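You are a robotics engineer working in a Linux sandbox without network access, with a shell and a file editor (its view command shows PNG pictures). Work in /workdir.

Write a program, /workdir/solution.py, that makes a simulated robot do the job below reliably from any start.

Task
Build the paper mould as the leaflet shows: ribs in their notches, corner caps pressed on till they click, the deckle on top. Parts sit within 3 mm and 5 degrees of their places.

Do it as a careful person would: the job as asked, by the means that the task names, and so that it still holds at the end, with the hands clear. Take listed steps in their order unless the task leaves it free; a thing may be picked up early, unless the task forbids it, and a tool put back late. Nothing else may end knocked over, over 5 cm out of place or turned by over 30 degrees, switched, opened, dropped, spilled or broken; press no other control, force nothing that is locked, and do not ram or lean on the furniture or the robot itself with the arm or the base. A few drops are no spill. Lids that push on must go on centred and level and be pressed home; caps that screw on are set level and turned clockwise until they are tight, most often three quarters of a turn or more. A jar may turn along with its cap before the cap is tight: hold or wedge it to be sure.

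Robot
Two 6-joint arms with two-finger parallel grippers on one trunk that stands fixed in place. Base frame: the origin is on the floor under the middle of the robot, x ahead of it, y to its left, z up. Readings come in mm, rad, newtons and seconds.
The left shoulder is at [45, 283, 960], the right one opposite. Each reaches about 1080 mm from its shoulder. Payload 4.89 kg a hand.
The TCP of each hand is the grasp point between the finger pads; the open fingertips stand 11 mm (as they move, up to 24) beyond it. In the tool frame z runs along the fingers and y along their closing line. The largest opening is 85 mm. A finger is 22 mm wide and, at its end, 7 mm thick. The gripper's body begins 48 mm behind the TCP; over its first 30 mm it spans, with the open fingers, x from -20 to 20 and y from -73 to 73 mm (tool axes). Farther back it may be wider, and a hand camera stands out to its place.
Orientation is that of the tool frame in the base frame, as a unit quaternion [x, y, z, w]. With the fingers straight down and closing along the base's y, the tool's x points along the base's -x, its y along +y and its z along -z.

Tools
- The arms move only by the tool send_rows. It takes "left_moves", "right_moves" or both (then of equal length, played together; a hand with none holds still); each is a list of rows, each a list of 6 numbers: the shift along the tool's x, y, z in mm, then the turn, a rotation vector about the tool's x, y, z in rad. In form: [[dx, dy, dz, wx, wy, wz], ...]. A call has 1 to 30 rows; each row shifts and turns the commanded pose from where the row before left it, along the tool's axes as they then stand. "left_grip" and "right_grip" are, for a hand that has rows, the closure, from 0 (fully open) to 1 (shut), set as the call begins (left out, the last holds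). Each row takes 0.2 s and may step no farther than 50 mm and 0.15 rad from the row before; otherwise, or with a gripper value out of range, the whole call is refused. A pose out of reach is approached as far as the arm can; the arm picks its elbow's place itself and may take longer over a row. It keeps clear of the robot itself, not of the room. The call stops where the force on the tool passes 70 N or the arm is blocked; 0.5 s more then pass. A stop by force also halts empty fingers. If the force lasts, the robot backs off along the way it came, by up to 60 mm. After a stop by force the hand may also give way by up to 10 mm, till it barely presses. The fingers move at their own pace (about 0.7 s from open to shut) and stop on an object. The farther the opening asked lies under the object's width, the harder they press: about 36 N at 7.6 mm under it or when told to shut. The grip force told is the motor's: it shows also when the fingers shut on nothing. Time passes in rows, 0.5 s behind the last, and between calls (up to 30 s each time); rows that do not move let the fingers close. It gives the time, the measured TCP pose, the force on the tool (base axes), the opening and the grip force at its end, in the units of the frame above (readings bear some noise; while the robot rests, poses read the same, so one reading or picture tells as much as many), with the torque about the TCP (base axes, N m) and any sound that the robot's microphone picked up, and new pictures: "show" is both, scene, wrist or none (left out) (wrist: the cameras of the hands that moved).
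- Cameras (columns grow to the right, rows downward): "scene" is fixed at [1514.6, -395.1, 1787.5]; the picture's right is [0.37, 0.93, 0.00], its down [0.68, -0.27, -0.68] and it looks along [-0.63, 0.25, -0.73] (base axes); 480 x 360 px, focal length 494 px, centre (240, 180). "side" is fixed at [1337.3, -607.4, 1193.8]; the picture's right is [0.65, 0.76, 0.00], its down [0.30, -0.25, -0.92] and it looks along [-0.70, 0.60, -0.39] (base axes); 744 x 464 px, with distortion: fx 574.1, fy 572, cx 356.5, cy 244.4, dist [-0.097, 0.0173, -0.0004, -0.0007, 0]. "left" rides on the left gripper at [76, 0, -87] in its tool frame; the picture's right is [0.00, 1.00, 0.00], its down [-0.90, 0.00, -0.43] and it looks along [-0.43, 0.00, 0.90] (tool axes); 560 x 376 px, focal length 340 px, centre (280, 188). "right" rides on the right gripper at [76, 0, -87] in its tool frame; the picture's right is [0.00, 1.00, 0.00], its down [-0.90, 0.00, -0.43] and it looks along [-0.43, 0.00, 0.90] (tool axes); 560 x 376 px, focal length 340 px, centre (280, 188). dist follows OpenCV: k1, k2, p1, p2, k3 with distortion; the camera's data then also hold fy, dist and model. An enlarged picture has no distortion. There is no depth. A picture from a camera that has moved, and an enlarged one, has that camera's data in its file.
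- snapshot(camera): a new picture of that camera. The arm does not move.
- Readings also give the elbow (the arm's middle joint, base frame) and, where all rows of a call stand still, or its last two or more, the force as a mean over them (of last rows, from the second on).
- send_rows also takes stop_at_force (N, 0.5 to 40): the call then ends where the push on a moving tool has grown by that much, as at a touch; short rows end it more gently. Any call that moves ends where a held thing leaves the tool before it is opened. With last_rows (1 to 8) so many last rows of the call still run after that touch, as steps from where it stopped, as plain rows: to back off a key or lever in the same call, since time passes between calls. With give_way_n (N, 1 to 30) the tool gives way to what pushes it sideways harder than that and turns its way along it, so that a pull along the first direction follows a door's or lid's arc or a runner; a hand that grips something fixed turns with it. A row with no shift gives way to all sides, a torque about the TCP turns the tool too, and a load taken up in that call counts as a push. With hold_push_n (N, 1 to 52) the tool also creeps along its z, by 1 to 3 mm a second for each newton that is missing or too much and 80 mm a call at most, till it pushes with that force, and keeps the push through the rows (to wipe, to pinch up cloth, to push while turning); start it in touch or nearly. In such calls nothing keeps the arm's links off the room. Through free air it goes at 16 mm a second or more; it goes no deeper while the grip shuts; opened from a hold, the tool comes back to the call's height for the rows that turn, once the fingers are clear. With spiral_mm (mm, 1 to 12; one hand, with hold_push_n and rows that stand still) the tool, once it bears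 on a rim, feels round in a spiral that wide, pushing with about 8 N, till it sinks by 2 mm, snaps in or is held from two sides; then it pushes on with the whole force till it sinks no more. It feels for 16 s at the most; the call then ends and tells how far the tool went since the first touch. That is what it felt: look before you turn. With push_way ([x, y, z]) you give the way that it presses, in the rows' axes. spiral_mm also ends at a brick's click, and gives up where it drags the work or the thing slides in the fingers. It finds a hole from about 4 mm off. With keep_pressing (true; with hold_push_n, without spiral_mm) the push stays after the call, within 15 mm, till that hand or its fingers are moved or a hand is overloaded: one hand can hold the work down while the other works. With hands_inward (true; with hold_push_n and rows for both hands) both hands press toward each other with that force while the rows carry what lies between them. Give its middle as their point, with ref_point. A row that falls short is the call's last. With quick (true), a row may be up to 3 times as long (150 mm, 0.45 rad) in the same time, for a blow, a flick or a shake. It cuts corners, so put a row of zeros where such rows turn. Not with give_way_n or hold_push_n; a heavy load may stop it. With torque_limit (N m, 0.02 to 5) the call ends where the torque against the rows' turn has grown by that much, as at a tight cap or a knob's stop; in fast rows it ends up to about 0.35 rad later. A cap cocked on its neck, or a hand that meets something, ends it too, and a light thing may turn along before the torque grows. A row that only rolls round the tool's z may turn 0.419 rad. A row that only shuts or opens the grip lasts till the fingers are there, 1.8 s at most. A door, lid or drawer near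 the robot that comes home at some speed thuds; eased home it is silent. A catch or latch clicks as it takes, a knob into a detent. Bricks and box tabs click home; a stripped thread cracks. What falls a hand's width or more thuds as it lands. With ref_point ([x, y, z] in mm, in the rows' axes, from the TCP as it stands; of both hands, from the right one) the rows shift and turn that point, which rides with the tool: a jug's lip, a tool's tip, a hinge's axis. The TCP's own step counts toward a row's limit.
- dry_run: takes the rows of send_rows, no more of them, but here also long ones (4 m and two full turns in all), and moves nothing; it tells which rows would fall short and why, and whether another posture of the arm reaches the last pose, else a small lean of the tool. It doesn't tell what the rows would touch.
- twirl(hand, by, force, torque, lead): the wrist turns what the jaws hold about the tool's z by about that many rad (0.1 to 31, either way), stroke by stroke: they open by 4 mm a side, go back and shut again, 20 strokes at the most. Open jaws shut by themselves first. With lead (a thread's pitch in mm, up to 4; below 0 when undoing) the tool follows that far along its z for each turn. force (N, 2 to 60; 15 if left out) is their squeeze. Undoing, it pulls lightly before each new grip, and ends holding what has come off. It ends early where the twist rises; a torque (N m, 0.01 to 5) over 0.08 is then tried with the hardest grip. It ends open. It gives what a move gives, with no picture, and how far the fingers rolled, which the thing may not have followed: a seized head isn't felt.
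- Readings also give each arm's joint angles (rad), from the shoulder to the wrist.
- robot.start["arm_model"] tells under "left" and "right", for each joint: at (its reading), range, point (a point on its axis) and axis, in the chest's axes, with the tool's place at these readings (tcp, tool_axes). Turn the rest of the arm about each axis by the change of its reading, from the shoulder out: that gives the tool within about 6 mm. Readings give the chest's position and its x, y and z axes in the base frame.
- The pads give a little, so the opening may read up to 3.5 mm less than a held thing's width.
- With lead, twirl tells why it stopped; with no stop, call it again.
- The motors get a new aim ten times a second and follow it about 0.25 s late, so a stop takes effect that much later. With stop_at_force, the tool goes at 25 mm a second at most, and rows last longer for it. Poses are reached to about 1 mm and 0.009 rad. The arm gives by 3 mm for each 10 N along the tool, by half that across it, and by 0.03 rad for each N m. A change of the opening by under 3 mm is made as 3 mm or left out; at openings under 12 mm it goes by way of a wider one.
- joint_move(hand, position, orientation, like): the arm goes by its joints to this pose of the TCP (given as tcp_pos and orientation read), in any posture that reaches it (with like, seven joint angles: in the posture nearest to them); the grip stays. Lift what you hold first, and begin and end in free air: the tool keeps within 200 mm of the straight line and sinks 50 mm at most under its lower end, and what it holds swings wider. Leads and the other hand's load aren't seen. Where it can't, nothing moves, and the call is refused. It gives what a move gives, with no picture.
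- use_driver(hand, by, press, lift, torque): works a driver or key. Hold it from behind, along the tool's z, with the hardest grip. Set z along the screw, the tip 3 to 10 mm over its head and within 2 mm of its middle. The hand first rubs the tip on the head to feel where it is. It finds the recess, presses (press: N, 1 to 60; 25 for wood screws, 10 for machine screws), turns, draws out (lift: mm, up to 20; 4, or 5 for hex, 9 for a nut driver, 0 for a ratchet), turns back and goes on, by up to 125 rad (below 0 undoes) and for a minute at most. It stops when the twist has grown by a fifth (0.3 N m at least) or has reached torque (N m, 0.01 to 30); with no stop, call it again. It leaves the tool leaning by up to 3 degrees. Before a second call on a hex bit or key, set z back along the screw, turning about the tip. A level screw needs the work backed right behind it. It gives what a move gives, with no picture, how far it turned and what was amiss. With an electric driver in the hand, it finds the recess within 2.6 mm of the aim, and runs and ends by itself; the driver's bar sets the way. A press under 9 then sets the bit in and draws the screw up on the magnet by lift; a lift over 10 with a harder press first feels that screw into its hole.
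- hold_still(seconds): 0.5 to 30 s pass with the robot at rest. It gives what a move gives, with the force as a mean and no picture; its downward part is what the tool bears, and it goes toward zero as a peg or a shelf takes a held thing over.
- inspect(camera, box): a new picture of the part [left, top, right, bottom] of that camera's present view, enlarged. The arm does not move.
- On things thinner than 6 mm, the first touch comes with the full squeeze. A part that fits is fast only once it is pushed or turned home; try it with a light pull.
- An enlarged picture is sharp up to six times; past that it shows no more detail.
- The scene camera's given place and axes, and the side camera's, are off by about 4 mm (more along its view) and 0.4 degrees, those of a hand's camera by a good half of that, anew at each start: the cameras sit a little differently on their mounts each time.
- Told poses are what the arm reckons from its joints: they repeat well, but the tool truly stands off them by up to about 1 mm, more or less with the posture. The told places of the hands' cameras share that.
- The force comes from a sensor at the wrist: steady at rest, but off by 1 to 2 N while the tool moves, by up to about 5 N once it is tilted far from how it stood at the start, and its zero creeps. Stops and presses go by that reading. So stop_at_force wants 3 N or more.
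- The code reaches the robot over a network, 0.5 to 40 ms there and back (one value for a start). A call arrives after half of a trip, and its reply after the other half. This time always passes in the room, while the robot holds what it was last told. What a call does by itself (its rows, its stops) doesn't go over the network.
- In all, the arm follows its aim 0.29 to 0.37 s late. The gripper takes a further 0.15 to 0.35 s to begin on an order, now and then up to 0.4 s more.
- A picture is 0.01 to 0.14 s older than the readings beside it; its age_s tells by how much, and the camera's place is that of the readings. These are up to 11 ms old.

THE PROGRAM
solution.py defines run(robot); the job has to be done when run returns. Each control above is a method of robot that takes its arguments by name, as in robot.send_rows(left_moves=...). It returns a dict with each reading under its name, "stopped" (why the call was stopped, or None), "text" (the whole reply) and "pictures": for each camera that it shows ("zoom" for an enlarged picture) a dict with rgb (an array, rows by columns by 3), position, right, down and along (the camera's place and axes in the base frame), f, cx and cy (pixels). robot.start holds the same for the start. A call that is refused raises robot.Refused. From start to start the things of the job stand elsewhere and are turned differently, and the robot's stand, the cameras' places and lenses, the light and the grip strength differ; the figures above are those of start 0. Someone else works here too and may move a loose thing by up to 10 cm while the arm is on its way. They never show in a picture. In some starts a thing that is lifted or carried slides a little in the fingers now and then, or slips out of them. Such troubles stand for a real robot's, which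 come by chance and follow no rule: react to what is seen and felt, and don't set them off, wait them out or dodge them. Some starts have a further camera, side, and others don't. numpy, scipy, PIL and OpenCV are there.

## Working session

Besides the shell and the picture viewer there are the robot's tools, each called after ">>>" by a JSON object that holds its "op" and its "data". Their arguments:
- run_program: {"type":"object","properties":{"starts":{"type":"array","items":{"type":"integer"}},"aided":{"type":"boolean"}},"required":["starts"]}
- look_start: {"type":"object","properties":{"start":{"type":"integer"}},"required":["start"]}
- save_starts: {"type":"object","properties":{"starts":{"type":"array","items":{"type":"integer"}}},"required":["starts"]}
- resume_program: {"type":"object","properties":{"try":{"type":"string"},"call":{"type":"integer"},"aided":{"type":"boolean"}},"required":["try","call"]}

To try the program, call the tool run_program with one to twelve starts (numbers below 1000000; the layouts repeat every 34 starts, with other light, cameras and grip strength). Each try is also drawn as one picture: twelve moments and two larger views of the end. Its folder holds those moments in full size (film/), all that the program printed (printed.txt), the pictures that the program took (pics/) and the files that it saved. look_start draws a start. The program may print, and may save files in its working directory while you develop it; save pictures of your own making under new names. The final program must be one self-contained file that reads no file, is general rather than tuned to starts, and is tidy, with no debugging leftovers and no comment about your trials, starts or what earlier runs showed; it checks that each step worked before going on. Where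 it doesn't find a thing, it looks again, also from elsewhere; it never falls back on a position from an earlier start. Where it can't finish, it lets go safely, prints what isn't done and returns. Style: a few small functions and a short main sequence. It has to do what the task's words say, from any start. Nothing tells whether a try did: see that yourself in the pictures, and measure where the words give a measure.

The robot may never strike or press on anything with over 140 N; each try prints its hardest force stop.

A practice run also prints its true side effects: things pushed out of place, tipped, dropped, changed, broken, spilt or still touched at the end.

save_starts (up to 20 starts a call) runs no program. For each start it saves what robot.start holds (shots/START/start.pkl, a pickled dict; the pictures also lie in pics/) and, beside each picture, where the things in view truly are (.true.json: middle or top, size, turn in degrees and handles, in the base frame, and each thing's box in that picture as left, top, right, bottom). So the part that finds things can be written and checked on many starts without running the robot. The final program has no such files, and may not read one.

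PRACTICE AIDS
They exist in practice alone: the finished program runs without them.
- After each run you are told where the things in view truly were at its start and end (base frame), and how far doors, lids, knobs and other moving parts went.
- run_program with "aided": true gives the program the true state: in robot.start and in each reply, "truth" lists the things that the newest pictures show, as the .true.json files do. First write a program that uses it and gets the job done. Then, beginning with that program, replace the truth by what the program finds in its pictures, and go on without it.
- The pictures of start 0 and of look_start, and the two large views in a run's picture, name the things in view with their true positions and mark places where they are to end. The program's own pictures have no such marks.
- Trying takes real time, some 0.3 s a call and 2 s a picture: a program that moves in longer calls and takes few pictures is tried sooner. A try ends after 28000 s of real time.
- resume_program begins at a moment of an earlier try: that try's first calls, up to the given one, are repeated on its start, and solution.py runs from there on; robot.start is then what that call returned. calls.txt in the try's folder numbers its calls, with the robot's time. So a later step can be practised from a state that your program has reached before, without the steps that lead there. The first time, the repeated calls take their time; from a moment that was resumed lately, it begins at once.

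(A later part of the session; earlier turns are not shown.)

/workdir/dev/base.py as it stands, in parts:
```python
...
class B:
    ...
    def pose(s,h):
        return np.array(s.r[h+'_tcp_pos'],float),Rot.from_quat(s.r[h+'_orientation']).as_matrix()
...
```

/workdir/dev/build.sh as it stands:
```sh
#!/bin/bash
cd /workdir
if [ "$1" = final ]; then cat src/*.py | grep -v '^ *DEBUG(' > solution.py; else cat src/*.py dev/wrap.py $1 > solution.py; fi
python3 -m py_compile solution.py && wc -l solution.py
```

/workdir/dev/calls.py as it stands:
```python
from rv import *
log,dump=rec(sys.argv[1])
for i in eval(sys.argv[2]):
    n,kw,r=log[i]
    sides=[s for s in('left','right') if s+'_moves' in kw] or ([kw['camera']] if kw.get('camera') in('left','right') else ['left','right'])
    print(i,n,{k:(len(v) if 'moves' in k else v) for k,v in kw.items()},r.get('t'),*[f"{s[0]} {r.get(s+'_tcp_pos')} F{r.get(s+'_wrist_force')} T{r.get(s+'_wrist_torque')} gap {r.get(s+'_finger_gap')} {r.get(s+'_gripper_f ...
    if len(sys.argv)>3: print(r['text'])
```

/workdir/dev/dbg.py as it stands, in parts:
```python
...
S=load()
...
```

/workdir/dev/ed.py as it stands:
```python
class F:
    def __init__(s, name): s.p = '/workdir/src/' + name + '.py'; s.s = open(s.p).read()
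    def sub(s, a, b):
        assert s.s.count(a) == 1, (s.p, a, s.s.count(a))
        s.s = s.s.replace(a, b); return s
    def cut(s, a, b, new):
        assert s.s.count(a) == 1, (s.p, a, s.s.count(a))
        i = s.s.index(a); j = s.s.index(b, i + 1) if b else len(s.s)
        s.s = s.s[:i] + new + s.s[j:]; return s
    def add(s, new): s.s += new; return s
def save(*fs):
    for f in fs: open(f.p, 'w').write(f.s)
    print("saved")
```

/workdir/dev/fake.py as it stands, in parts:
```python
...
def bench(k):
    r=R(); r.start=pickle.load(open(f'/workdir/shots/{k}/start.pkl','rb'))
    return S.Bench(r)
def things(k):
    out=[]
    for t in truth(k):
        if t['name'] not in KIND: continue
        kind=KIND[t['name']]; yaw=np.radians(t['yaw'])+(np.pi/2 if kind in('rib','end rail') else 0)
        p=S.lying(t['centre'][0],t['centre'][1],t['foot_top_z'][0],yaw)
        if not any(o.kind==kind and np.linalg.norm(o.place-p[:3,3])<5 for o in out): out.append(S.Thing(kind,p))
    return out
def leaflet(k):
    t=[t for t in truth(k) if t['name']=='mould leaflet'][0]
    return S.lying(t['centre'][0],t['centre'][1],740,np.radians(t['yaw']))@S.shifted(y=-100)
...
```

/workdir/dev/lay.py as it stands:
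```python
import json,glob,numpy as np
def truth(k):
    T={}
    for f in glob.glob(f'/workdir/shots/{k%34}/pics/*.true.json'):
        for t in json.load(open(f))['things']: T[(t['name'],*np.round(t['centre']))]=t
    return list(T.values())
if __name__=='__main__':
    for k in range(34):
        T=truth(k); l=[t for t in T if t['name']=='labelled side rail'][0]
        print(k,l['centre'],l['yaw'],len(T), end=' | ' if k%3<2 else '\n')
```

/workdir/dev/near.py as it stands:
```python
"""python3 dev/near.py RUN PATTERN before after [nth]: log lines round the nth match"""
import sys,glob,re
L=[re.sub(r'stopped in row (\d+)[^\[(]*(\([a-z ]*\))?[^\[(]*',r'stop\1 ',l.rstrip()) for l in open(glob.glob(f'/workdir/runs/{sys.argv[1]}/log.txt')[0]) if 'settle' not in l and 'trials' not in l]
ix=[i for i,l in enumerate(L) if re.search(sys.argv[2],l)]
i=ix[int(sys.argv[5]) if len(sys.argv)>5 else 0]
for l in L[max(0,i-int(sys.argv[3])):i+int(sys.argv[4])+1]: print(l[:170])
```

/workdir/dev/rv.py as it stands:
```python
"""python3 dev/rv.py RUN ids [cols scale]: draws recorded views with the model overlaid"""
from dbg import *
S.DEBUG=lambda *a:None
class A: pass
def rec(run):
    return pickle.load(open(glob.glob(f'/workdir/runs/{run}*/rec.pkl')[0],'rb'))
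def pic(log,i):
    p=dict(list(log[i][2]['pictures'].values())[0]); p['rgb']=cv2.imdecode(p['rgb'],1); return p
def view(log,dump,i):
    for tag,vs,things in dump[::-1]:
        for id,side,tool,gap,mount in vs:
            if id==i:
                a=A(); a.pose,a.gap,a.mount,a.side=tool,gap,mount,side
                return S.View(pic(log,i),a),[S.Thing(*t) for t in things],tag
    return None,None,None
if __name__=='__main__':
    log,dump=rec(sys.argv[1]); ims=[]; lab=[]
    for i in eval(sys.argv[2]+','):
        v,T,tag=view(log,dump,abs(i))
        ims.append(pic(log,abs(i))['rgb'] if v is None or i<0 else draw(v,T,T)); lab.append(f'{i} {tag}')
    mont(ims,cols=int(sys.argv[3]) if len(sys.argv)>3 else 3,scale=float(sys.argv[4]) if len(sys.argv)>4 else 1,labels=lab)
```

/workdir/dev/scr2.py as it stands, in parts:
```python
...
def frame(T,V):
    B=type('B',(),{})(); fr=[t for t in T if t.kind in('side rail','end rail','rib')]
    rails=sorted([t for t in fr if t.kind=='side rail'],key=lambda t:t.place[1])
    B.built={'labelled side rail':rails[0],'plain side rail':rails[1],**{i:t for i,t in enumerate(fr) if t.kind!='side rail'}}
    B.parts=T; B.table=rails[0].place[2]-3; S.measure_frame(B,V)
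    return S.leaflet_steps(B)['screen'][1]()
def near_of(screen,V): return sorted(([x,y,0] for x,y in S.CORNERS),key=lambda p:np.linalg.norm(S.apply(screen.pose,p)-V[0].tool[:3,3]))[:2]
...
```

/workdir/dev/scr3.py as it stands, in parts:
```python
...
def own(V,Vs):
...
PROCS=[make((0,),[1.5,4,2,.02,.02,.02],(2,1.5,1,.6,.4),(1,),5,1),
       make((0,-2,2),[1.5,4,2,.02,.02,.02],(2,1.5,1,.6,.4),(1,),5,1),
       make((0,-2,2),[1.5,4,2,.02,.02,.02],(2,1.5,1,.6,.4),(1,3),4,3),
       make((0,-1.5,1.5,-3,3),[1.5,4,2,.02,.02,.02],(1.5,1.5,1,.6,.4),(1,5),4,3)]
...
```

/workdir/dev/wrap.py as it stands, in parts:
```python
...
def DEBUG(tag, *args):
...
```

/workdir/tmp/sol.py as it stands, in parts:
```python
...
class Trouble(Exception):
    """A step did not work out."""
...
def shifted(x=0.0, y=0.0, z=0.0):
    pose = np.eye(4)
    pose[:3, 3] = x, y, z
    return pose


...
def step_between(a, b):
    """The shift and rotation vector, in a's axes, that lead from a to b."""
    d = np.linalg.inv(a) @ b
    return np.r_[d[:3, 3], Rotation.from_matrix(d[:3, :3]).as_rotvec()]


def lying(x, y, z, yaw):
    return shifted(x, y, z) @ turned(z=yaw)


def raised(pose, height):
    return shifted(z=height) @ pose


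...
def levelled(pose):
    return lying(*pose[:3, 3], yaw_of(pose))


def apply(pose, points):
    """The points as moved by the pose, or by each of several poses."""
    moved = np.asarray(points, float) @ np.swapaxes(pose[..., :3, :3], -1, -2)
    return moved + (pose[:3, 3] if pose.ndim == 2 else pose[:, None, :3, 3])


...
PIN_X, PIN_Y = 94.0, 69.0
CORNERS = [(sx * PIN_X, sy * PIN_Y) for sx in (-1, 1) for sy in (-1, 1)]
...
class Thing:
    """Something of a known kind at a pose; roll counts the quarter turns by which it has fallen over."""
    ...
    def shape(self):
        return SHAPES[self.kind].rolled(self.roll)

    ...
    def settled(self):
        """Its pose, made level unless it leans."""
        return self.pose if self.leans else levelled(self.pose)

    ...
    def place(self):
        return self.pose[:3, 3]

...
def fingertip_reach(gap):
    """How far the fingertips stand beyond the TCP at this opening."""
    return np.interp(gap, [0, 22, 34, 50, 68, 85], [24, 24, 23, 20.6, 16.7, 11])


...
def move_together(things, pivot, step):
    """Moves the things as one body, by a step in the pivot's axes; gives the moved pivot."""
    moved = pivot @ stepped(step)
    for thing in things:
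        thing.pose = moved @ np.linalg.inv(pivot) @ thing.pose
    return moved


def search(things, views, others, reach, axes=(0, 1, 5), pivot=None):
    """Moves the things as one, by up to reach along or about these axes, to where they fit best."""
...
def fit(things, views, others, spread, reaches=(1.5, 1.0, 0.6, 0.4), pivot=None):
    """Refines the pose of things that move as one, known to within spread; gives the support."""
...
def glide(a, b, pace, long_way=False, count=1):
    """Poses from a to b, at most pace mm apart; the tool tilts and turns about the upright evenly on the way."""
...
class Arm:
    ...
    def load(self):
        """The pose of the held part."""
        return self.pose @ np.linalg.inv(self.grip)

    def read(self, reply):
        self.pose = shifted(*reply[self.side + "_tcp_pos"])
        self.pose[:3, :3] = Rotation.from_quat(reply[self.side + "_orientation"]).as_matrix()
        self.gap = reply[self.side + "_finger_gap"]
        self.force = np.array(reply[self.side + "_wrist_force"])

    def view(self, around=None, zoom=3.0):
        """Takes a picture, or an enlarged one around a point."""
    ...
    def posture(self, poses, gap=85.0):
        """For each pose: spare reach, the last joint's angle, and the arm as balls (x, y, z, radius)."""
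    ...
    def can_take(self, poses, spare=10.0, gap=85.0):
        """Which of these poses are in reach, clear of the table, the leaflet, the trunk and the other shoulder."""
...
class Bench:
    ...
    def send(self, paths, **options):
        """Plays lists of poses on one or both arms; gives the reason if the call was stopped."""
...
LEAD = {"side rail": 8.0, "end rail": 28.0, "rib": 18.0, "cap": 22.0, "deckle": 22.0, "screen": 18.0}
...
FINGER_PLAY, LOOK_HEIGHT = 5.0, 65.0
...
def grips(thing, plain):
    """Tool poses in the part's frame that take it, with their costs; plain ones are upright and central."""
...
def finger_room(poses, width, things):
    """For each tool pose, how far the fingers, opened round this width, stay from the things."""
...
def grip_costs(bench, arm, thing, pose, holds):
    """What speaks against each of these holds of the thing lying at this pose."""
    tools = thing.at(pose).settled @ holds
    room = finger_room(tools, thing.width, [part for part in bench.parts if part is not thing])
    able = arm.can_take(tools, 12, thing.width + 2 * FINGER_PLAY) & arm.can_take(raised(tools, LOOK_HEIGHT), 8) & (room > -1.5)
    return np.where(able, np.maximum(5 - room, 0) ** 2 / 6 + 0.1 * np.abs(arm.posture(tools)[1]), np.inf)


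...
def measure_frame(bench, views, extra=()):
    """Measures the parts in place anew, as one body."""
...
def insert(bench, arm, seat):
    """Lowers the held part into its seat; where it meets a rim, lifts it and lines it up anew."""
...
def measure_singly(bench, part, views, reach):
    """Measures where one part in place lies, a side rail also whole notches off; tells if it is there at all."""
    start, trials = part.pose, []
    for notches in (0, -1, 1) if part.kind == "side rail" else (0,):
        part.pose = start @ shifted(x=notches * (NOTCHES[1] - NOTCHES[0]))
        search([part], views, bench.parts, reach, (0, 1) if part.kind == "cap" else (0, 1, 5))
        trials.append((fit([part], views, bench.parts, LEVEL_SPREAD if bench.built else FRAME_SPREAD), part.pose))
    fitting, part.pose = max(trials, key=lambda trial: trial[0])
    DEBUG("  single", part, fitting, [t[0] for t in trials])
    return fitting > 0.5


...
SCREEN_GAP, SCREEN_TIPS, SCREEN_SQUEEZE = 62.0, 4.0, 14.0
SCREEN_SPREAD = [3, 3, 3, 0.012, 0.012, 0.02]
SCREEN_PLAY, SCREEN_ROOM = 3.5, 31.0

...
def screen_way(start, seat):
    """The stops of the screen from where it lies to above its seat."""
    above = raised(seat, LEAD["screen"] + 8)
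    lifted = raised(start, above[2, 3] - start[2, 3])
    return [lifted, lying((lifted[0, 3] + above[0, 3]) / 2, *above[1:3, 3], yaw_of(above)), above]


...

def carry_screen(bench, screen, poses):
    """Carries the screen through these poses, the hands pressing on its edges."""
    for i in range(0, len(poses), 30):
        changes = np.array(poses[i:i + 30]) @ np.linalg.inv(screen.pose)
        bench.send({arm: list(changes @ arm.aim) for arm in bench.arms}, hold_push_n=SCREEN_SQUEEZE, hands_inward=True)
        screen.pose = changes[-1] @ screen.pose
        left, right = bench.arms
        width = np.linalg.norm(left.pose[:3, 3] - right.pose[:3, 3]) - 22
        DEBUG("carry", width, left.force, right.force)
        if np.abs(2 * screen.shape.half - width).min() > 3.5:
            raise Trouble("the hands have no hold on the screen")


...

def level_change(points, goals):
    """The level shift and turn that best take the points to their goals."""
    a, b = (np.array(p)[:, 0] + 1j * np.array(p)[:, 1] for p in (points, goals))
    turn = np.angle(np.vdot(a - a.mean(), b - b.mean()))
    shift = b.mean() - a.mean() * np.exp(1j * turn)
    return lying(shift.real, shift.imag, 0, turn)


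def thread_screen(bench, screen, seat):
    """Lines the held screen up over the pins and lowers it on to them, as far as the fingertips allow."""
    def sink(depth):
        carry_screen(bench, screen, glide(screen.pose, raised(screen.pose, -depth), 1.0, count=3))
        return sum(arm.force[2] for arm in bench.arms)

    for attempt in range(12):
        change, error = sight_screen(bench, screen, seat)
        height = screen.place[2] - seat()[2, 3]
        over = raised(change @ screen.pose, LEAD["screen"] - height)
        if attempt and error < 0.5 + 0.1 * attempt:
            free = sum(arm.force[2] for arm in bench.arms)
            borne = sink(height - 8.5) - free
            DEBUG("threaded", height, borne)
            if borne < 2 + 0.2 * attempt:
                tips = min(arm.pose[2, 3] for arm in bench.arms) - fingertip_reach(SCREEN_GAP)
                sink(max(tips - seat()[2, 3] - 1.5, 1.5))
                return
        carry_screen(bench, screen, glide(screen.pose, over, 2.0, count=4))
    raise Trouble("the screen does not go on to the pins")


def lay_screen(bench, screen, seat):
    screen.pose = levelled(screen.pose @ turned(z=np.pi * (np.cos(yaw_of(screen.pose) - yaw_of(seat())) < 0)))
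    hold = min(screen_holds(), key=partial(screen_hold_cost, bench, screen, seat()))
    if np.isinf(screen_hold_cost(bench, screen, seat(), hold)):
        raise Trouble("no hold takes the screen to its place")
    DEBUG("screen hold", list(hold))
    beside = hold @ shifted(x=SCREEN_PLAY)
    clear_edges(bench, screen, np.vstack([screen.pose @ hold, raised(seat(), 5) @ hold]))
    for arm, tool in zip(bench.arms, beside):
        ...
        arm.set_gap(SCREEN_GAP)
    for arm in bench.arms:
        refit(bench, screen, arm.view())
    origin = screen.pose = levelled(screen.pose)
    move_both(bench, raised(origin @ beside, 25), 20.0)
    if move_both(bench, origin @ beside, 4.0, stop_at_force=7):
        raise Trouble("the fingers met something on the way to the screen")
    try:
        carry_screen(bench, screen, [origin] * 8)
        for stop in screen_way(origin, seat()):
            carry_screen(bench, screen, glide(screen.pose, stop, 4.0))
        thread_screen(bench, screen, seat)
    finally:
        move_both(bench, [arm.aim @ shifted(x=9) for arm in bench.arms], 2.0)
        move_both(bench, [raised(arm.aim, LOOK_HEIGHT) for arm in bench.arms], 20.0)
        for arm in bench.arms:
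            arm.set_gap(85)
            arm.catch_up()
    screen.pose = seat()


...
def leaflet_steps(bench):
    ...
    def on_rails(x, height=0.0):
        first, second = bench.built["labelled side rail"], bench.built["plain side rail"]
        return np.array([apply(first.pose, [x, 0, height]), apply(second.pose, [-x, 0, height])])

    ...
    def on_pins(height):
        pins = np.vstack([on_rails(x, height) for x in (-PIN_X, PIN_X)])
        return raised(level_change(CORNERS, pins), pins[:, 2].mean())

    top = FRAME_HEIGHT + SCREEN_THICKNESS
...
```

```bash
cd /workdir/dev; cat > scr4.py <<'E'
import scr3
from scr3 import *
def make(starts,spread,reaches,axes,reach,nv,twice=False):
  def proc(screen,Vs,T):
    out=[]
    for V in Vs:
        p0=own(V,Vs); trials=[]; piv=V[0].tool@S.shifted(z=14)
        for dz,rx in starts:
            screen.pose=p0; pv=S.move_together([screen],piv,[0,0,dz,rx,0,0])
            S.search([screen],V[:nv],[],reach,axes,piv)
            if twice: S.fit([screen],V,T,spread,(2,1.5,1),piv)
            trials.append((S.fit([screen],V,T,spread,reaches,piv),screen.pose))
        f,screen.pose=max(trials,key=lambda t:t[0]); n=near_of(screen,V)
        H=S.apply(screen.pose,n); seat=frame(T,V); P=S.apply(seat,[[x,y,0] for x,y in S.CORNERS])
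        P=np.array([P[np.linalg.norm(P-h,axis=1).argmin()] for h in H])
        out.append((f,H,P,S.step_between(piv,screen.pose@np.linalg.inv(p0)@piv)))
    return out
  return proc
sp=[1.5,4,2,.02,.02,.02]; R5=(2,1.5,1,.6,.4)
scr3.PROCS[:]=[make([(z,0) for z in (0,-1.2,1.2,-2.4,2.4,-3.6,3.6)],sp,R5,(1,),5,1),
       make([(z,r) for z in (0,-2,2) for r in (0,-.018,.018)],sp,R5,(1,),5,1),
       make([(z,0) for z in (0,-2,2)],sp,R5,(1,2,3),4,3),
       make([(z,0) for z in (0,-1.2,1.2,-2.4,2.4,-3.6,3.6)],sp,(3,2.5,2,1.5,1,.6,.4),(1,),5,1),
       make([(z,r) for z in (0,-1.5,1.5,-3,3) for r in (0,-.018,.018)],sp,(2.5,2,1.5,1,.6,.4),(1,),5,1)]
if __name__=='__main__':
    runs=[d.split('/')[-1] for d in sorted(glob.glob('/workdir/runs/02[2-9]_*'))]
    R={True:[],False:[]}; D=[]
    with mp.Pool(4) as p:
        for run,rs in p.imap(scr3.job,runs):
            for long,r,d in rs:
                R[long].append(r); D+=d
                if r[[1,3,4],0].min()<0.88: print(run,long,*[f"| {a:.2f} {b:4.1f} {c:4.1f}" for a,b,c in r])
    for k in R:
        A=np.array(R[k]); print(k,len(A),A.mean(0).round(2).tolist(),(A[:,:,0]<A[:,:,0].max(1,keepdims=True)-.05).sum(0))
    print((np.percentile(D,[0,5,50,95,100],axis=0)*[1,1,1,1e3,1e3,1e3]).round(1))
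E
time python3 scr4.py
```

```text
022_start122 True | 0.96  1.0  1.5 | 0.84  1.1  1.8 | 0.98  1.2  1.3 | 0.98  1.1  1.3 | 0.98  1.3  1.5
024_start129 False | 0.95  0.2  4.3 | 0.61  1.1  5.3 | 0.95  0.1  4.3 | 0.95  0.2  4.3 | 0.96  0.3  4.9
029_start157 True | 0.94  0.7  4.5 | 0.84  1.4  3.4 | 0.88  1.4  5.8 | 0.97  0.4  4.6 | 0.97  0.3  5.0
029_start158 True | 0.98  0.3  1.8 | 0.73  0.7  4.1 | 0.91  1.1  2.8 | 0.98  0.4  1.6 | 0.97  0.4  1.6
True 33 [[0.97, 0.39, 1.55], [0.95, 0.52, 1.87], [0.96, 0.52, 1.94], [0.98, 0.36, 1.58], [0.98, 0.38, 1.64]] [0 7 5 0 0]
False 90 [[0.96, 0.41, 3.67], [0.96, 0.48, 3.8], [0.96, 0.41, 3.58], [0.96, 0.42, 3.66], [0.97, 0.53, 3.93]] [0 1 2 0 0]
[[ -0.7  -4.7  -3.4 -20.8 -40.7 -14.7]
 [ -0.3  -2.9  -2.3 -11.3 -30.6 -10. ]
 [  0.5  -0.1  -0.5  -0.5  -8.7  -0.8]
 [  0.9   2.6   1.8  10.7   8.4   8.5]
 [  1.8   4.2   3.1  18.1  18.1  12.1]]
real	2m47.252s
user	5m27.941s
sys	0m2.209s
```

```bash
cd /workdir/dev; python3 - <<'E'
from ed import *
e=F('f_main')
e.sub("SCREEN_SPREAD = [3, 3, 3, 0.012, 0.012, 0.02]\n", "SCREEN_SPREAD = [1.5, 4, 2, 0.02, 0.02, 0.02]\nHOLES = np.c_[CORNERS, np.zeros(4)]\n")
e.cut("def carry_screen(", "def level_change(", '''def holds_screen(bench, screen):
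    left, right = bench.arms
    width = np.linalg.norm(left.pose[:3, 3] - right.pose[:3, 3]) - 22
    DEBUG("carry", width, left.force, right.force, left.pose[2, 3], right.pose[2, 3])
    return np.abs(2 * screen.shape.half - width).min() < 3.5


def carry_screen(bench, screen, stops, pace=4.0, rows=1):
    """Carries the screen from stop to stop, the hands pressing on its edges."""
    for stop in stops:
        poses = glide(screen.pose, stop, pace, count=rows)
        for i in range(0, len(poses), 30):
            changes = np.array(poses[i:i + 30]) @ np.linalg.inv(screen.pose)
            bench.send({arm: list(changes @ arm.aim) for arm in bench.arms}, hold_push_n=SCREEN_SQUEEZE, hands_inward=True)
            screen.pose = changes[-1] @ screen.pose
            if not holds_screen(bench, screen):
                raise Trouble("the hands have no hold on the screen")


def measure_screen_side(bench, arm, tool, views):
    """The screen's pose as seen beside one of the hands that hold it; tool is that hand's pose on the screen."""
    touch, trials = arm.pose @ shifted(z=tool[2, 3]), []
    for height in 1.2 * np.arange(-3, 4):
        screen = Thing("screen", raised(arm.pose @ np.linalg.inv(tool), height))
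        search([screen], views[:1], [], 5.0, (1,), touch)
        trials.append((fit([screen], views, [], SCREEN_SPREAD, (3, 2.5, 2, 1.5, 1, 0.6, 0.4), touch), screen.pose))
    fitting, pose = max(trials, key=lambda trial: trial[0])
    DEBUG("screen", pose, fitting, views)
    if fitting < 0.6:
        raise Trouble("the screen has slipped")
    return pose


def pose_on(points):
    """The pose that best puts the screen's four holes on these points."""
    pose = shifted(*points.mean(0))
    pose[:3, :3] = Rotation.align_vectors(points - points.mean(0), HOLES)[0].as_matrix()
    return pose


def sight_screen(bench, screen, hold, seat):
    """Each camera measures the two holes and pins on its side; gives the seat as the screen must meet it."""
    holes, pins = np.zeros((2, 4, 3))
    for arm, tool in zip(bench.arms, hold):
        near = np.argsort(np.linalg.norm(HOLES - tool[:3, 3], axis=1))[:2]
        views = [arm.view()] + [arm.view(point, 3.0) for point in apply(screen.pose, HOLES[near])]
        holes[near] = apply(measure_screen_side(bench, arm, tool, views), HOLES[near])
        measure_frame(bench, views)
        pins[near] = apply(seat(), HOLES[near])
    DEBUG("holes", (pins - holes).ravel())
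    screen.pose = pose_on(holes)
    return pose_on(pins)


''')
e.cut("def thread_screen(", "def lay_screen(", '''def thread_screen(bench, screen, hold, seat):
    """Lines the held screen up over the pins and lowers it on to them, as far as the fingertips allow."""
    def sink(depth):
        carry_screen(bench, screen, [raised(screen.pose, -depth)], 1.0, 3)
        return sum(arm.force[2] for arm in bench.arms)

    for attempt in range(12):
        goal = sight_screen(bench, screen, hold, seat)
        misses = apply(screen.pose, HOLES) - apply(goal, HOLES)
        height = misses[:, 2].mean()
        if attempt and np.linalg.norm(misses[:, :2], axis=1).max() < 0.5 + 0.1 * attempt:
            free = sum(arm.force[2] for arm in bench.arms)
            borne = sink(height - 8.5) - free
            DEBUG("threaded", height, borne)
            if borne < 2 + 0.2 * attempt:
                tips = min(arm.pose[2, 3] for arm in bench.arms) - fingertip_reach(SCREEN_GAP)
                sink(max(tips - goal[2, 3] - 1.5, 1.5))
                return
        carry_screen(bench, screen, [raised(goal, LEAD["screen"])], 2.0, 4)
    raise Trouble("the screen does not go on to the pins")


''')
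e.sub('''        carry_screen(bench, screen, [origin] * 8)
        for stop in screen_way(origin, seat()):
            carry_screen(bench, screen, glide(screen.pose, stop, 4.0))
        thread_screen(bench, screen, seat)
''','''        carry_screen(bench, screen, [origin], rows=8)
        carry_screen(bench, screen, screen_way(origin, seat()))
        thread_screen(bench, screen, hold, seat)
    except Trouble:
        if holds_screen(bench, screen):
            carry_screen(bench, screen, screen_way(origin, seat())[::-1] + [raised(origin, 1)])
        raise
''')
save(e)
E
grep -n "level_change" ../src/*.py; cd ..; python3 - <<'E'
import glob,re,collections
import numpy as np
D=collections.defaultdict(list)
for f in sorted(glob.glob('runs/02[2-9]_*/log.txt')):
    L=open(f).read().split('\n')
    for a,b in zip(L,L[1:]):
        if ' placed ' in b and 'single' in a:
            m=re.search(r'single <(\D+?) \[.*> (\S+) ',a); D[m.group(1)].append((float(m.group(2)),f.split('/')[1][4:],'True' in b))
for k,v in D.items(): print(k,len(v),sorted(v)[:8])
E
```

```text
saved
../src/f_main.py:140:def level_change(points, goals):
../src/f_main.py:221:        return raised(level_change(CORNERS, pins), pins[:, 2].mean())Traceback (most recent call last):
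  File "<stdin>", line 8, in <module>
AttributeError: 'NoneType' object has no attribute 'group'
```

```bash
cd /workdir/dev; python3 - <<'E'
from ed import *
e=F('f_main')
e.cut("def level_change(", "def thread_screen(", "")
e.sub('''        pins = np.vstack([on_rails(x, height) for x in (-PIN_X, PIN_X)])
        return raised(level_change(CORNERS, pins), pins[:, 2].mean())
''','''        return levelled(pose_on(np.vstack([on_rails(x, height) for x in (-PIN_X, PIN_X)])))
''')
save(e)
E
cd ..; dev/build.sh; python3 - <<'E'
import glob,re,collections
import numpy as np
D=collections.defaultdict(list)
for f in sorted(glob.glob('runs/02[2-9]_*/log.txt')):
    L=open(f).read().split('\n')
    for a,b in zip(L,L[1:]):
        if ' placed ' in b and 'single' in a:
            m=re.search(r'single <(\D+?) \[.*> (\d\.\d+)',a)
            if m: D[m.group(1)].append((float(m.group(2)),f.split('/')[1][:3]+f.split('/')[1][9:],int('True' in b)))
for k,v in D.items(): print(k,len(v),sorted(v)[:9])
import sys; sys.path.insert(0,'/workdir'); import solution as S
P=S.lying(600,20,765,0.1); print(S.pose_on(S.apply(P,S.HOLES))-P)
E
```

```text
saved
2015 solution.py
side rail 141 [(0.0, '028153', 0), (0.09, '022119', 0), (0.1, '022119', 0), (0.47, '022118', 0), (0.56, '027139', 1), (0.74, '029160', 1), (0.75, '023126', 1), (0.77, '024127', 1), (0.79, '029162', 1)]
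end rail 129 [(0.64, '027140', 1), (0.69, '029162', 1), (0.77, '022117', 1), (0.8, '029163', 1), (0.82, '027143', 1), (0.84, '024127', 1), (0.87, '022117', 1), (0.87, '027144', 1), (0.88, '022122', 1)]
rib 254 [(0.67, '0262', 1), (0.67, '027143', 1), (0.67, '028143', 1), (0.68, '028147', 1), (0.68, '029159', 1), (0.69, '022116', 1), (0.69, '023132', 1), (0.69, '027135', 1), (0.69, '029157', 1)]
screen 61 [(0.5, '029157', 0), (0.94, '024127', 1), (0.97, '029160', 1), (0.99, '022120', 1), (0.99, '027140', 1), (1.0, '022103', 1), (1.0, '022110', 1), (1.0, '022114', 1), (1.0, '022115', 1)]
cap 238 [(1.0, '022103', 1), (1.0, '022103', 1), (1.0, '022103', 1), (1.0, '022103', 1), (1.0, '022110', 1), (1.0, '022110', 1), (1.0, '022110', 1), (1.0, '022110', 1), (1.0, '022114', 1)]
deckle 59 [(0.81, '029156', 1), (0.94, '02635', 1), (0.94, '028139', 1), (0.95, '023126', 1), (0.96, '022117', 1), (0.96, '027145', 1), (0.96, '028143', 1), (0.97, '022121', 1), (0.97, '027138', 1)]
[[-0. -0.  0.  0.]
 [ 0. -0.  0.  0.]
 [ 0.  0. -0.  0.]
 [ 0.  0.  0.  0.]]
```

```bash
cd /workdir; python3 dev/near.py 029_start159 "STEP rib 4" 1 22 | cut -c1-210; echo; grep -A400 "STEP rib 2" runs/029_start164/log.txt | grep -m22 "fit in\|lowered\|align\|TROUBLE\|placed" | cut -c1-150; echo; python3 dev/near.py 029_start186 "TROUBLE" 5 8 | cut -c1-200
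```

```text
#294 placed <rib [714.6  70.7 750.3] 90.2> True 0.77 (v292 v293 v294)
#294 STEP rib 4
#294 TROUBLE no hold takes a rib to its place
#295 put back P[684.2  98.2 909.2][179.9 -25.6 -59.7] 85.30 v295
#302   single <side rail [697.2 140.7 742.2] 179.8> 0.96 (0.96 0.54 0.56)
#302   single <side rail [697.9   2.3 742.5] -0.0> 0.96 (0.96 0.45 0.63)
#302 frame 0.89 [-0.05 -0.00 -0.04|0 -1 0.3] (v300 v301 v302)
#302 STEP rib 4
#302 TROUBLE no hold takes a rib to its place
#303 put back P[683.6  97.4 909.1][179.9 -25.6 -59.7] 85.30 v303
#310   single <side rail [697.  140.7 742.2] 179.7> 0.93 (0.93 0.54 0.56)
#310   single <side rail [697.7   2.4 742.4] -0.0> 0.97 (0.97 0.44 0.63)
#310 frame 0.89 [-0.18 0.00 -0.01|1 -0 -0.0] (v308 v309 v310)
#328 loose (<screen [396.7 121.3 756.1] -0.2> <deckle [961.5 110.1 739.8] -14.0> <cap [688.2 -58.4 739.6] -0.0> <cap [ 620.9 -139.4  740. ] 0.0> <cap [ 392.6 -104.8  739.
#328 STEP rib 4
#328 aside <rib [1035.3  -98.   738.6] -62.5> P[800.1 -57.3 739.2][0. 0. 5.] right P[-56.9 -10.1  31.8][-153.5  -12.9   -6.3]
#331 refit <rib [1035.2  -96.5  738.3] -62.6> 0.99 v331
#335 gripped <rib [1035.2  -96.5  738.3] -62.6> 8.20 [0.58 -0.94 -0.89|9 5 4.0]
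#338 held <rib [800.4 -56.7 751.4] 4.4> (1.00 1.00) [-0.45 0.49 -0.94|1 11 -2.4] (v338)
#339 lowered -1.37 [ 0.1 -0.9  1.3] [1.06 0.75 -1.37|2 1 -10.8]
#343 refit <rib [801.7 -57.1 739. ] 4.4> 1.00 v343
#343 fit in <rib [801.7 -57.1 739. ] 4.4> right P[ 0.  -0.  26.5][180.   0.  -0.]
#345 refit <rib [800.9 -57.1 738.6] 4.5> 0.97 v345
#349 gripped <rib [800.9 -57.1 738.6] 4.5> 8.20 [1.30 0.33 0.58|2 0 2.5]

#220 fit in <rib [ 807.9 -188.6  740. ] 83.7> right P[-0.   0.  26.5][180.   0. 180.]
#232 align 0 [-1.02 0.66 -0.00|0 0 4.6] 3.12
#236 align 2 [0.24 0.14 -0.00|0 0 1.7] 0.80
#237 lowered 3.28 [-0.2 -0.4  0.8] [0.08 -0.16 3.28|-10 -21 0.5]
#241 align 0 [0.29 -0.32 -0.00|0 0 1.0] 1.26
#244 align 1 [-0.13 -0.24 -0.00|0 0 4.0] 1.62
#248 align 3 [-0.84 0.09 -0.00|0 0 -0.5] 1.20
#251 align 4 [-0.43 -0.15 -0.00|0 0 1.6] 0.82
#252 lowered 7.02 [-0.2 -0.5  1.2] [0.44 0.26 7.02|4 -3 -2.5]
#256 align 0 [0.42 0.14 -0.00|0 0 -2.4] 0.95
#257 lowered 6.89 [ 0.2 -0.7  1.6] [-0.20 -0.29 6.89|1 -1 3.7]
#261 align 0 [-0.18 0.18 -0.00|0 0 4.6] 1.54
#265 align 2 [-0.30 0.13 -0.00|0 0 3.0] 1.04
#266 lowered 7.14 [ 0.  -0.8  1. ] [0.21 -0.20 7.14|-3 10 -0.3]
#270 align 0 [0.81 0.03 -0.00|0 0 2.7] 1.16
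#273 align 1 [0.58 -0.11 -0.00|0 0 -0.9] 0.83
#274 lowered 6.23 [ 0.7 -0.4  1.6] [-0.34 -0.02 6.23|-2 0 1.0]
#278 align 0 [-0.10 -0.33 -0.00|0 0 2.6] 1.62
#282 align 2 [0.36 -0.01 -0.00|0 0 -0.2] 0.52
#283 lowered 5.85 [ 0.1 -0.2  0.7] [0.19 -0.26 5.85|-0 4 2.6]
#284 TROUBLE the rib does not go into its place
#306 fit in <rib [ 807.2 -190.5  739. ] 83.3> right P[-0.   0.  26.5][180.   0. 180.]

#178   single <end rail [555.  119.4 742.3] -90.0> 0.99 (0.99)
#178 placed <end rail [555.  119.4 742.3] -90.0> True 0.47 (v176 v177 v178)
#178 STEP end rail 2
#178 fit in <end rail [574.7 312.7 739.6] -12.5> right P[-0.  0. 31.][180.   0. 180.]
#180 refit <end rail [574.8 312.6 739.8] -12.5> 0.97 v180
#183 TROUBLE the fingers met something on the way to the end rail
#184 put back P[574.7 312.6 784.9][179.9  -0.2 167.5] 32.00 v184
#191   single <side rail [648.6 188.3 742. ] 180.0> 0.92 (0.92 0.75 0.68)
#191   single <side rail [648.3  50.2 742.1] -0.1> 0.90 (0.90 0.58 0.62)
#191 frame 0.89 [-0.21 -0.01 0.26|-0 3 0.1] (v189 v190 v191)
#200 fallen ((0.96 506.79 306.60) (0.88 504.79 306.60) (0.79 506.79 306.60) (0.44 730.79 372.60)) 0:0.79 0:0.79 1:0.67 1:0.61 2:0.59 1:0.66
#204 fallen ((0.96 506.77 306.88) (0.86 502.77 306.88) (0.77 506.77 306.88) (0.42 270.77 110.88)) 0:0.85 0:0.85 1:0.68 1:0.66 2:0.57 0:0.85
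#204 lost 0.85 0 P[506.6 306.9 739.8][ -0.1   0.1 -12.1] (v194 v196 v198 v200 v202 v204)
#204 STEP end rail 2
```

```bash
cd /workdir/dev; python3 - <<'E'
from ed import *
e=F('e_handle')
e.sub("    DEBUG(\"  single\", part, fitting, [t[0] for t in trials])\n    return fitting > 0.5", "    DEBUG(\"  single\", part, fitting, [t[0] for t in trials])\n    return fitting > 0.55")
save(e)
E
cat > reach.py <<'E'
from fake import *
import glob
bases=[]
for f in sorted(glob.glob('/workdir/runs/02[7-9]_*/rec.pkl'))[:36]:
    st=pickle.load(open(f,'rb'))[0][0][2]
    bases.append(np.r_[np.add(st['arm_model']['right']['point'][0],st['chest position'])])
print(np.min(bases,0),np.max(bases,0))
out=[]
for k in range(34):
    b=bench(k); b.leaflet=leaflet(k); b.loose=things(k)
    for t in b.loose:
        if t.kind=='screen': continue
        holds,c=S.grips(t,False); tools=t.settled@holds; best=(-99,)
        for arm in b.arms:
            room=S.finger_room(tools,t.width,[p for p in b.parts if p is not t])
            ok=arm.can_take(tools,-50,t.width+10)&arm.can_take(S.raised(tools,65),-50)&(room>-1.5)
            s0=arm.posture(tools)[0]; s1=arm.posture(S.raised(tools,65))[0]
            m=np.where(ok,np.minimum(s0-12,s1-8),-99)
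            if m.max()>best[0]: best=(round(m.max(),1),k,t.kind,t.place.round(),arm.side,s0[m.argmax()].round(),s1[m.argmax()].round(),(m>0).sum())
        out.append(best)
for o in sorted(out,key=lambda o:o[0])[:10]: print(o)
E
python3 reach.py
```

```text
saved
[  59.9 -420.2  959.8] [  60.3 -419.9  960.2]
(np.float64(-0.7), 23, 'rib', array([1035.,  -98.,  740.]), 'right', np.float64(11.0), np.float64(11.0), np.int64(0))
(np.float64(7.0), 5, 'deckle', array([1053.,   99.,  740.]), 'left', np.float64(19.0), np.float64(18.0), np.int64(2))
(np.float64(26.6), 2, 'rib', array([1029., -114.,  740.]), 'right', np.float64(39.0), np.float64(39.0), np.int64(32))
(np.float64(31.7), 26, 'rib', array([1013.,  -99.,  740.]), 'right', np.float64(44.0), np.float64(43.0), np.int64(50))
(np.float64(31.9), 4, 'rib', array([1053., -173.,  740.]), 'right', np.float64(44.0), np.float64(45.0), np.int64(30))
(np.float64(32.4), 3, 'deckle', array([1006.,   47.,  740.]), 'right', np.float64(44.0), np.float64(44.0), np.int64(3))
(np.float64(41.7), 24, 'deckle', array([960., 123., 740.]), 'right', np.float64(54.0), np.float64(52.0), np.int64(14))
(np.float64(49.4), 20, 'rib', array([1047.,  -88.,  740.]), 'right', np.float64(61.0), np.float64(63.0), np.int64(36))
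(np.float64(50.1), 3, 'rib', array([1083., -202.,  740.]), 'right', np.float64(62.0), np.float64(64.0), np.int64(22))
(np.float64(52.0), 21, 'rib', array([ 993., -107.,  740.]), 'right', np.float64(64.0), np.float64(63.0), np.int64(92))
```

```bash
cd /workdir/dev; python3 - <<'E'
from ed import *
e=F('e_handle')
e.sub('''    able = arm.can_take(tools, 12, thing.width + 2 * FINGER_PLAY) & arm.can_take(raised(tools, LOOK_HEIGHT), 8) & (room > -1.5)
    return np.where(able, np.maximum(5 - room, 0) ** 2 / 6 + 0.1 * np.abs(arm.posture(tools)[1]), np.inf)
''','''    able = arm.can_take(tools, 6, thing.width + 2 * FINGER_PLAY) & arm.can_take(raised(tools, LOOK_HEIGHT), 6) & (room > -1.5)
    spare, roll, _ = arm.posture(tools)
    return np.where(able, np.maximum(5 - room, 0) ** 2 / 6 + 0.1 * np.abs(roll) + np.maximum(14 - spare, 0), np.inf)
''')
save(e)
E
cd ..; grep -A70 "STEP rib 2" runs/029_start164/log.txt | grep "held\|frame" | sed -n '1,8p' | cut -c1-170; python3 dev/calls.py 029_start164 '[237,252,257,266]' | cut -c1-200; python3 dev/rv.py 029_start164 '235,236,250,251' 4 0.75; grep -A60 "TROUBLE the rib does not" runs/029_start164/log.txt | grep -m8 "single\|lowered\|align"
```

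```text
saved
#229 held <rib [583.5 -28.9 803.4] 89.8> (0.96 0.94) [0.84 -0.39 -0.27|-0 -5 0.8] (v229)
#229 frame 0.94 [-0.14 0.36 -0.21|-0 3 1.0] (v229)
#232 held <rib [583.1 -29.4 767.6] 89.8> (0.94 0.94) [-0.24 -0.02 0.83|1 -40 -2.1] (v231 v232)
#232 frame 0.88 [0.24 -0.28 0.06|-1 0 -0.5] (v231 v232)
#236 held <rib [582.6 -30.5 766.8] 90.0> (0.98 0.98) [0.13 0.00 0.15|-1 -11 0.4] (v235 v236)
#236 frame 0.89 [0.03 0.11 -0.22|-0 -0 0.4] (v235 v236)
#241 held <rib [582.  -30.7 768.1] 90.1> (0.99 0.99) [-0.05 0.01 0.21|-1 -5 0.5] (v240 v241)
#241 frame 0.91 [-0.16 -0.16 0.04|-0 -0 0.2] (v240 v241)
237 send_rows {'right_moves': 15, 'stop_at_force': 5} 343.6 r [582.0, -29.9, 778.1] F[-0.2, -0.4, 0.8] T[0.09, -0.02, -0.01] gap 8.0 43.9 stopped in row 13 (right hand): the force on the tool changed 
252 send_rows {'right_moves': 15, 'stop_at_force': 5} 356.9 r [582.0, -28.7, 781.6] F[-0.2, -0.5, 1.2] T[0.14, -0.06, 0.0] gap 8.0 44.0 stopped in row 12 (right hand): the force on the tool changed by
257 send_rows {'right_moves': 15, 'stop_at_force': 5} 362.7 r [582.4, -29.4, 781.6] F[0.2, -0.7, 1.6] T[0.14, -0.01, -0.01] gap 8.0 44.0 stopped in row 11 (right hand): the force on the tool changed b
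266 send_rows {'right_moves': 15, 'stop_at_force': 5} 371.7 r [582.1, -28.7, 782.1] F[0.0, -0.8, 1.0] T[0.1, -0.02, 0.0] gap 8.0 43.6 stopped in row 10 (right hand): the force on the tool changed by a
#294   single <side rail [598.3  38.9 741.7] -179.9> 0.90 (0.90 0.79 0.74)
#294   single <side rail [599.1 -99.6 741.8] 0.3> 0.93 (0.93 0.62 0.66)
#318 align 0 [0.42 0.67 -0.00|0 0 0.5] 2.33
#321 align 1 [-0.22 0.07 -0.00|0 0 0.0] 0.31
#322 lowered -0.23 [ 0.  -0.1  0.7] [0.37 0.03 -0.23|2 -22 1.4]
#329   single <side rail [599.2 -99.3 742.1] 0.3> 0.95 (0.95 0.60 0.65)
#329   single <side rail [598.3  39.1 742.3] -179.9> 0.93 (0.93 0.81 0.78)
#329   single <end rail [505.3 -30.6 742.1] 90.3> 0.97 (0.97)
```

```bash
cd /workdir; dev/build.sh
```

```text
2016 solution.py
```

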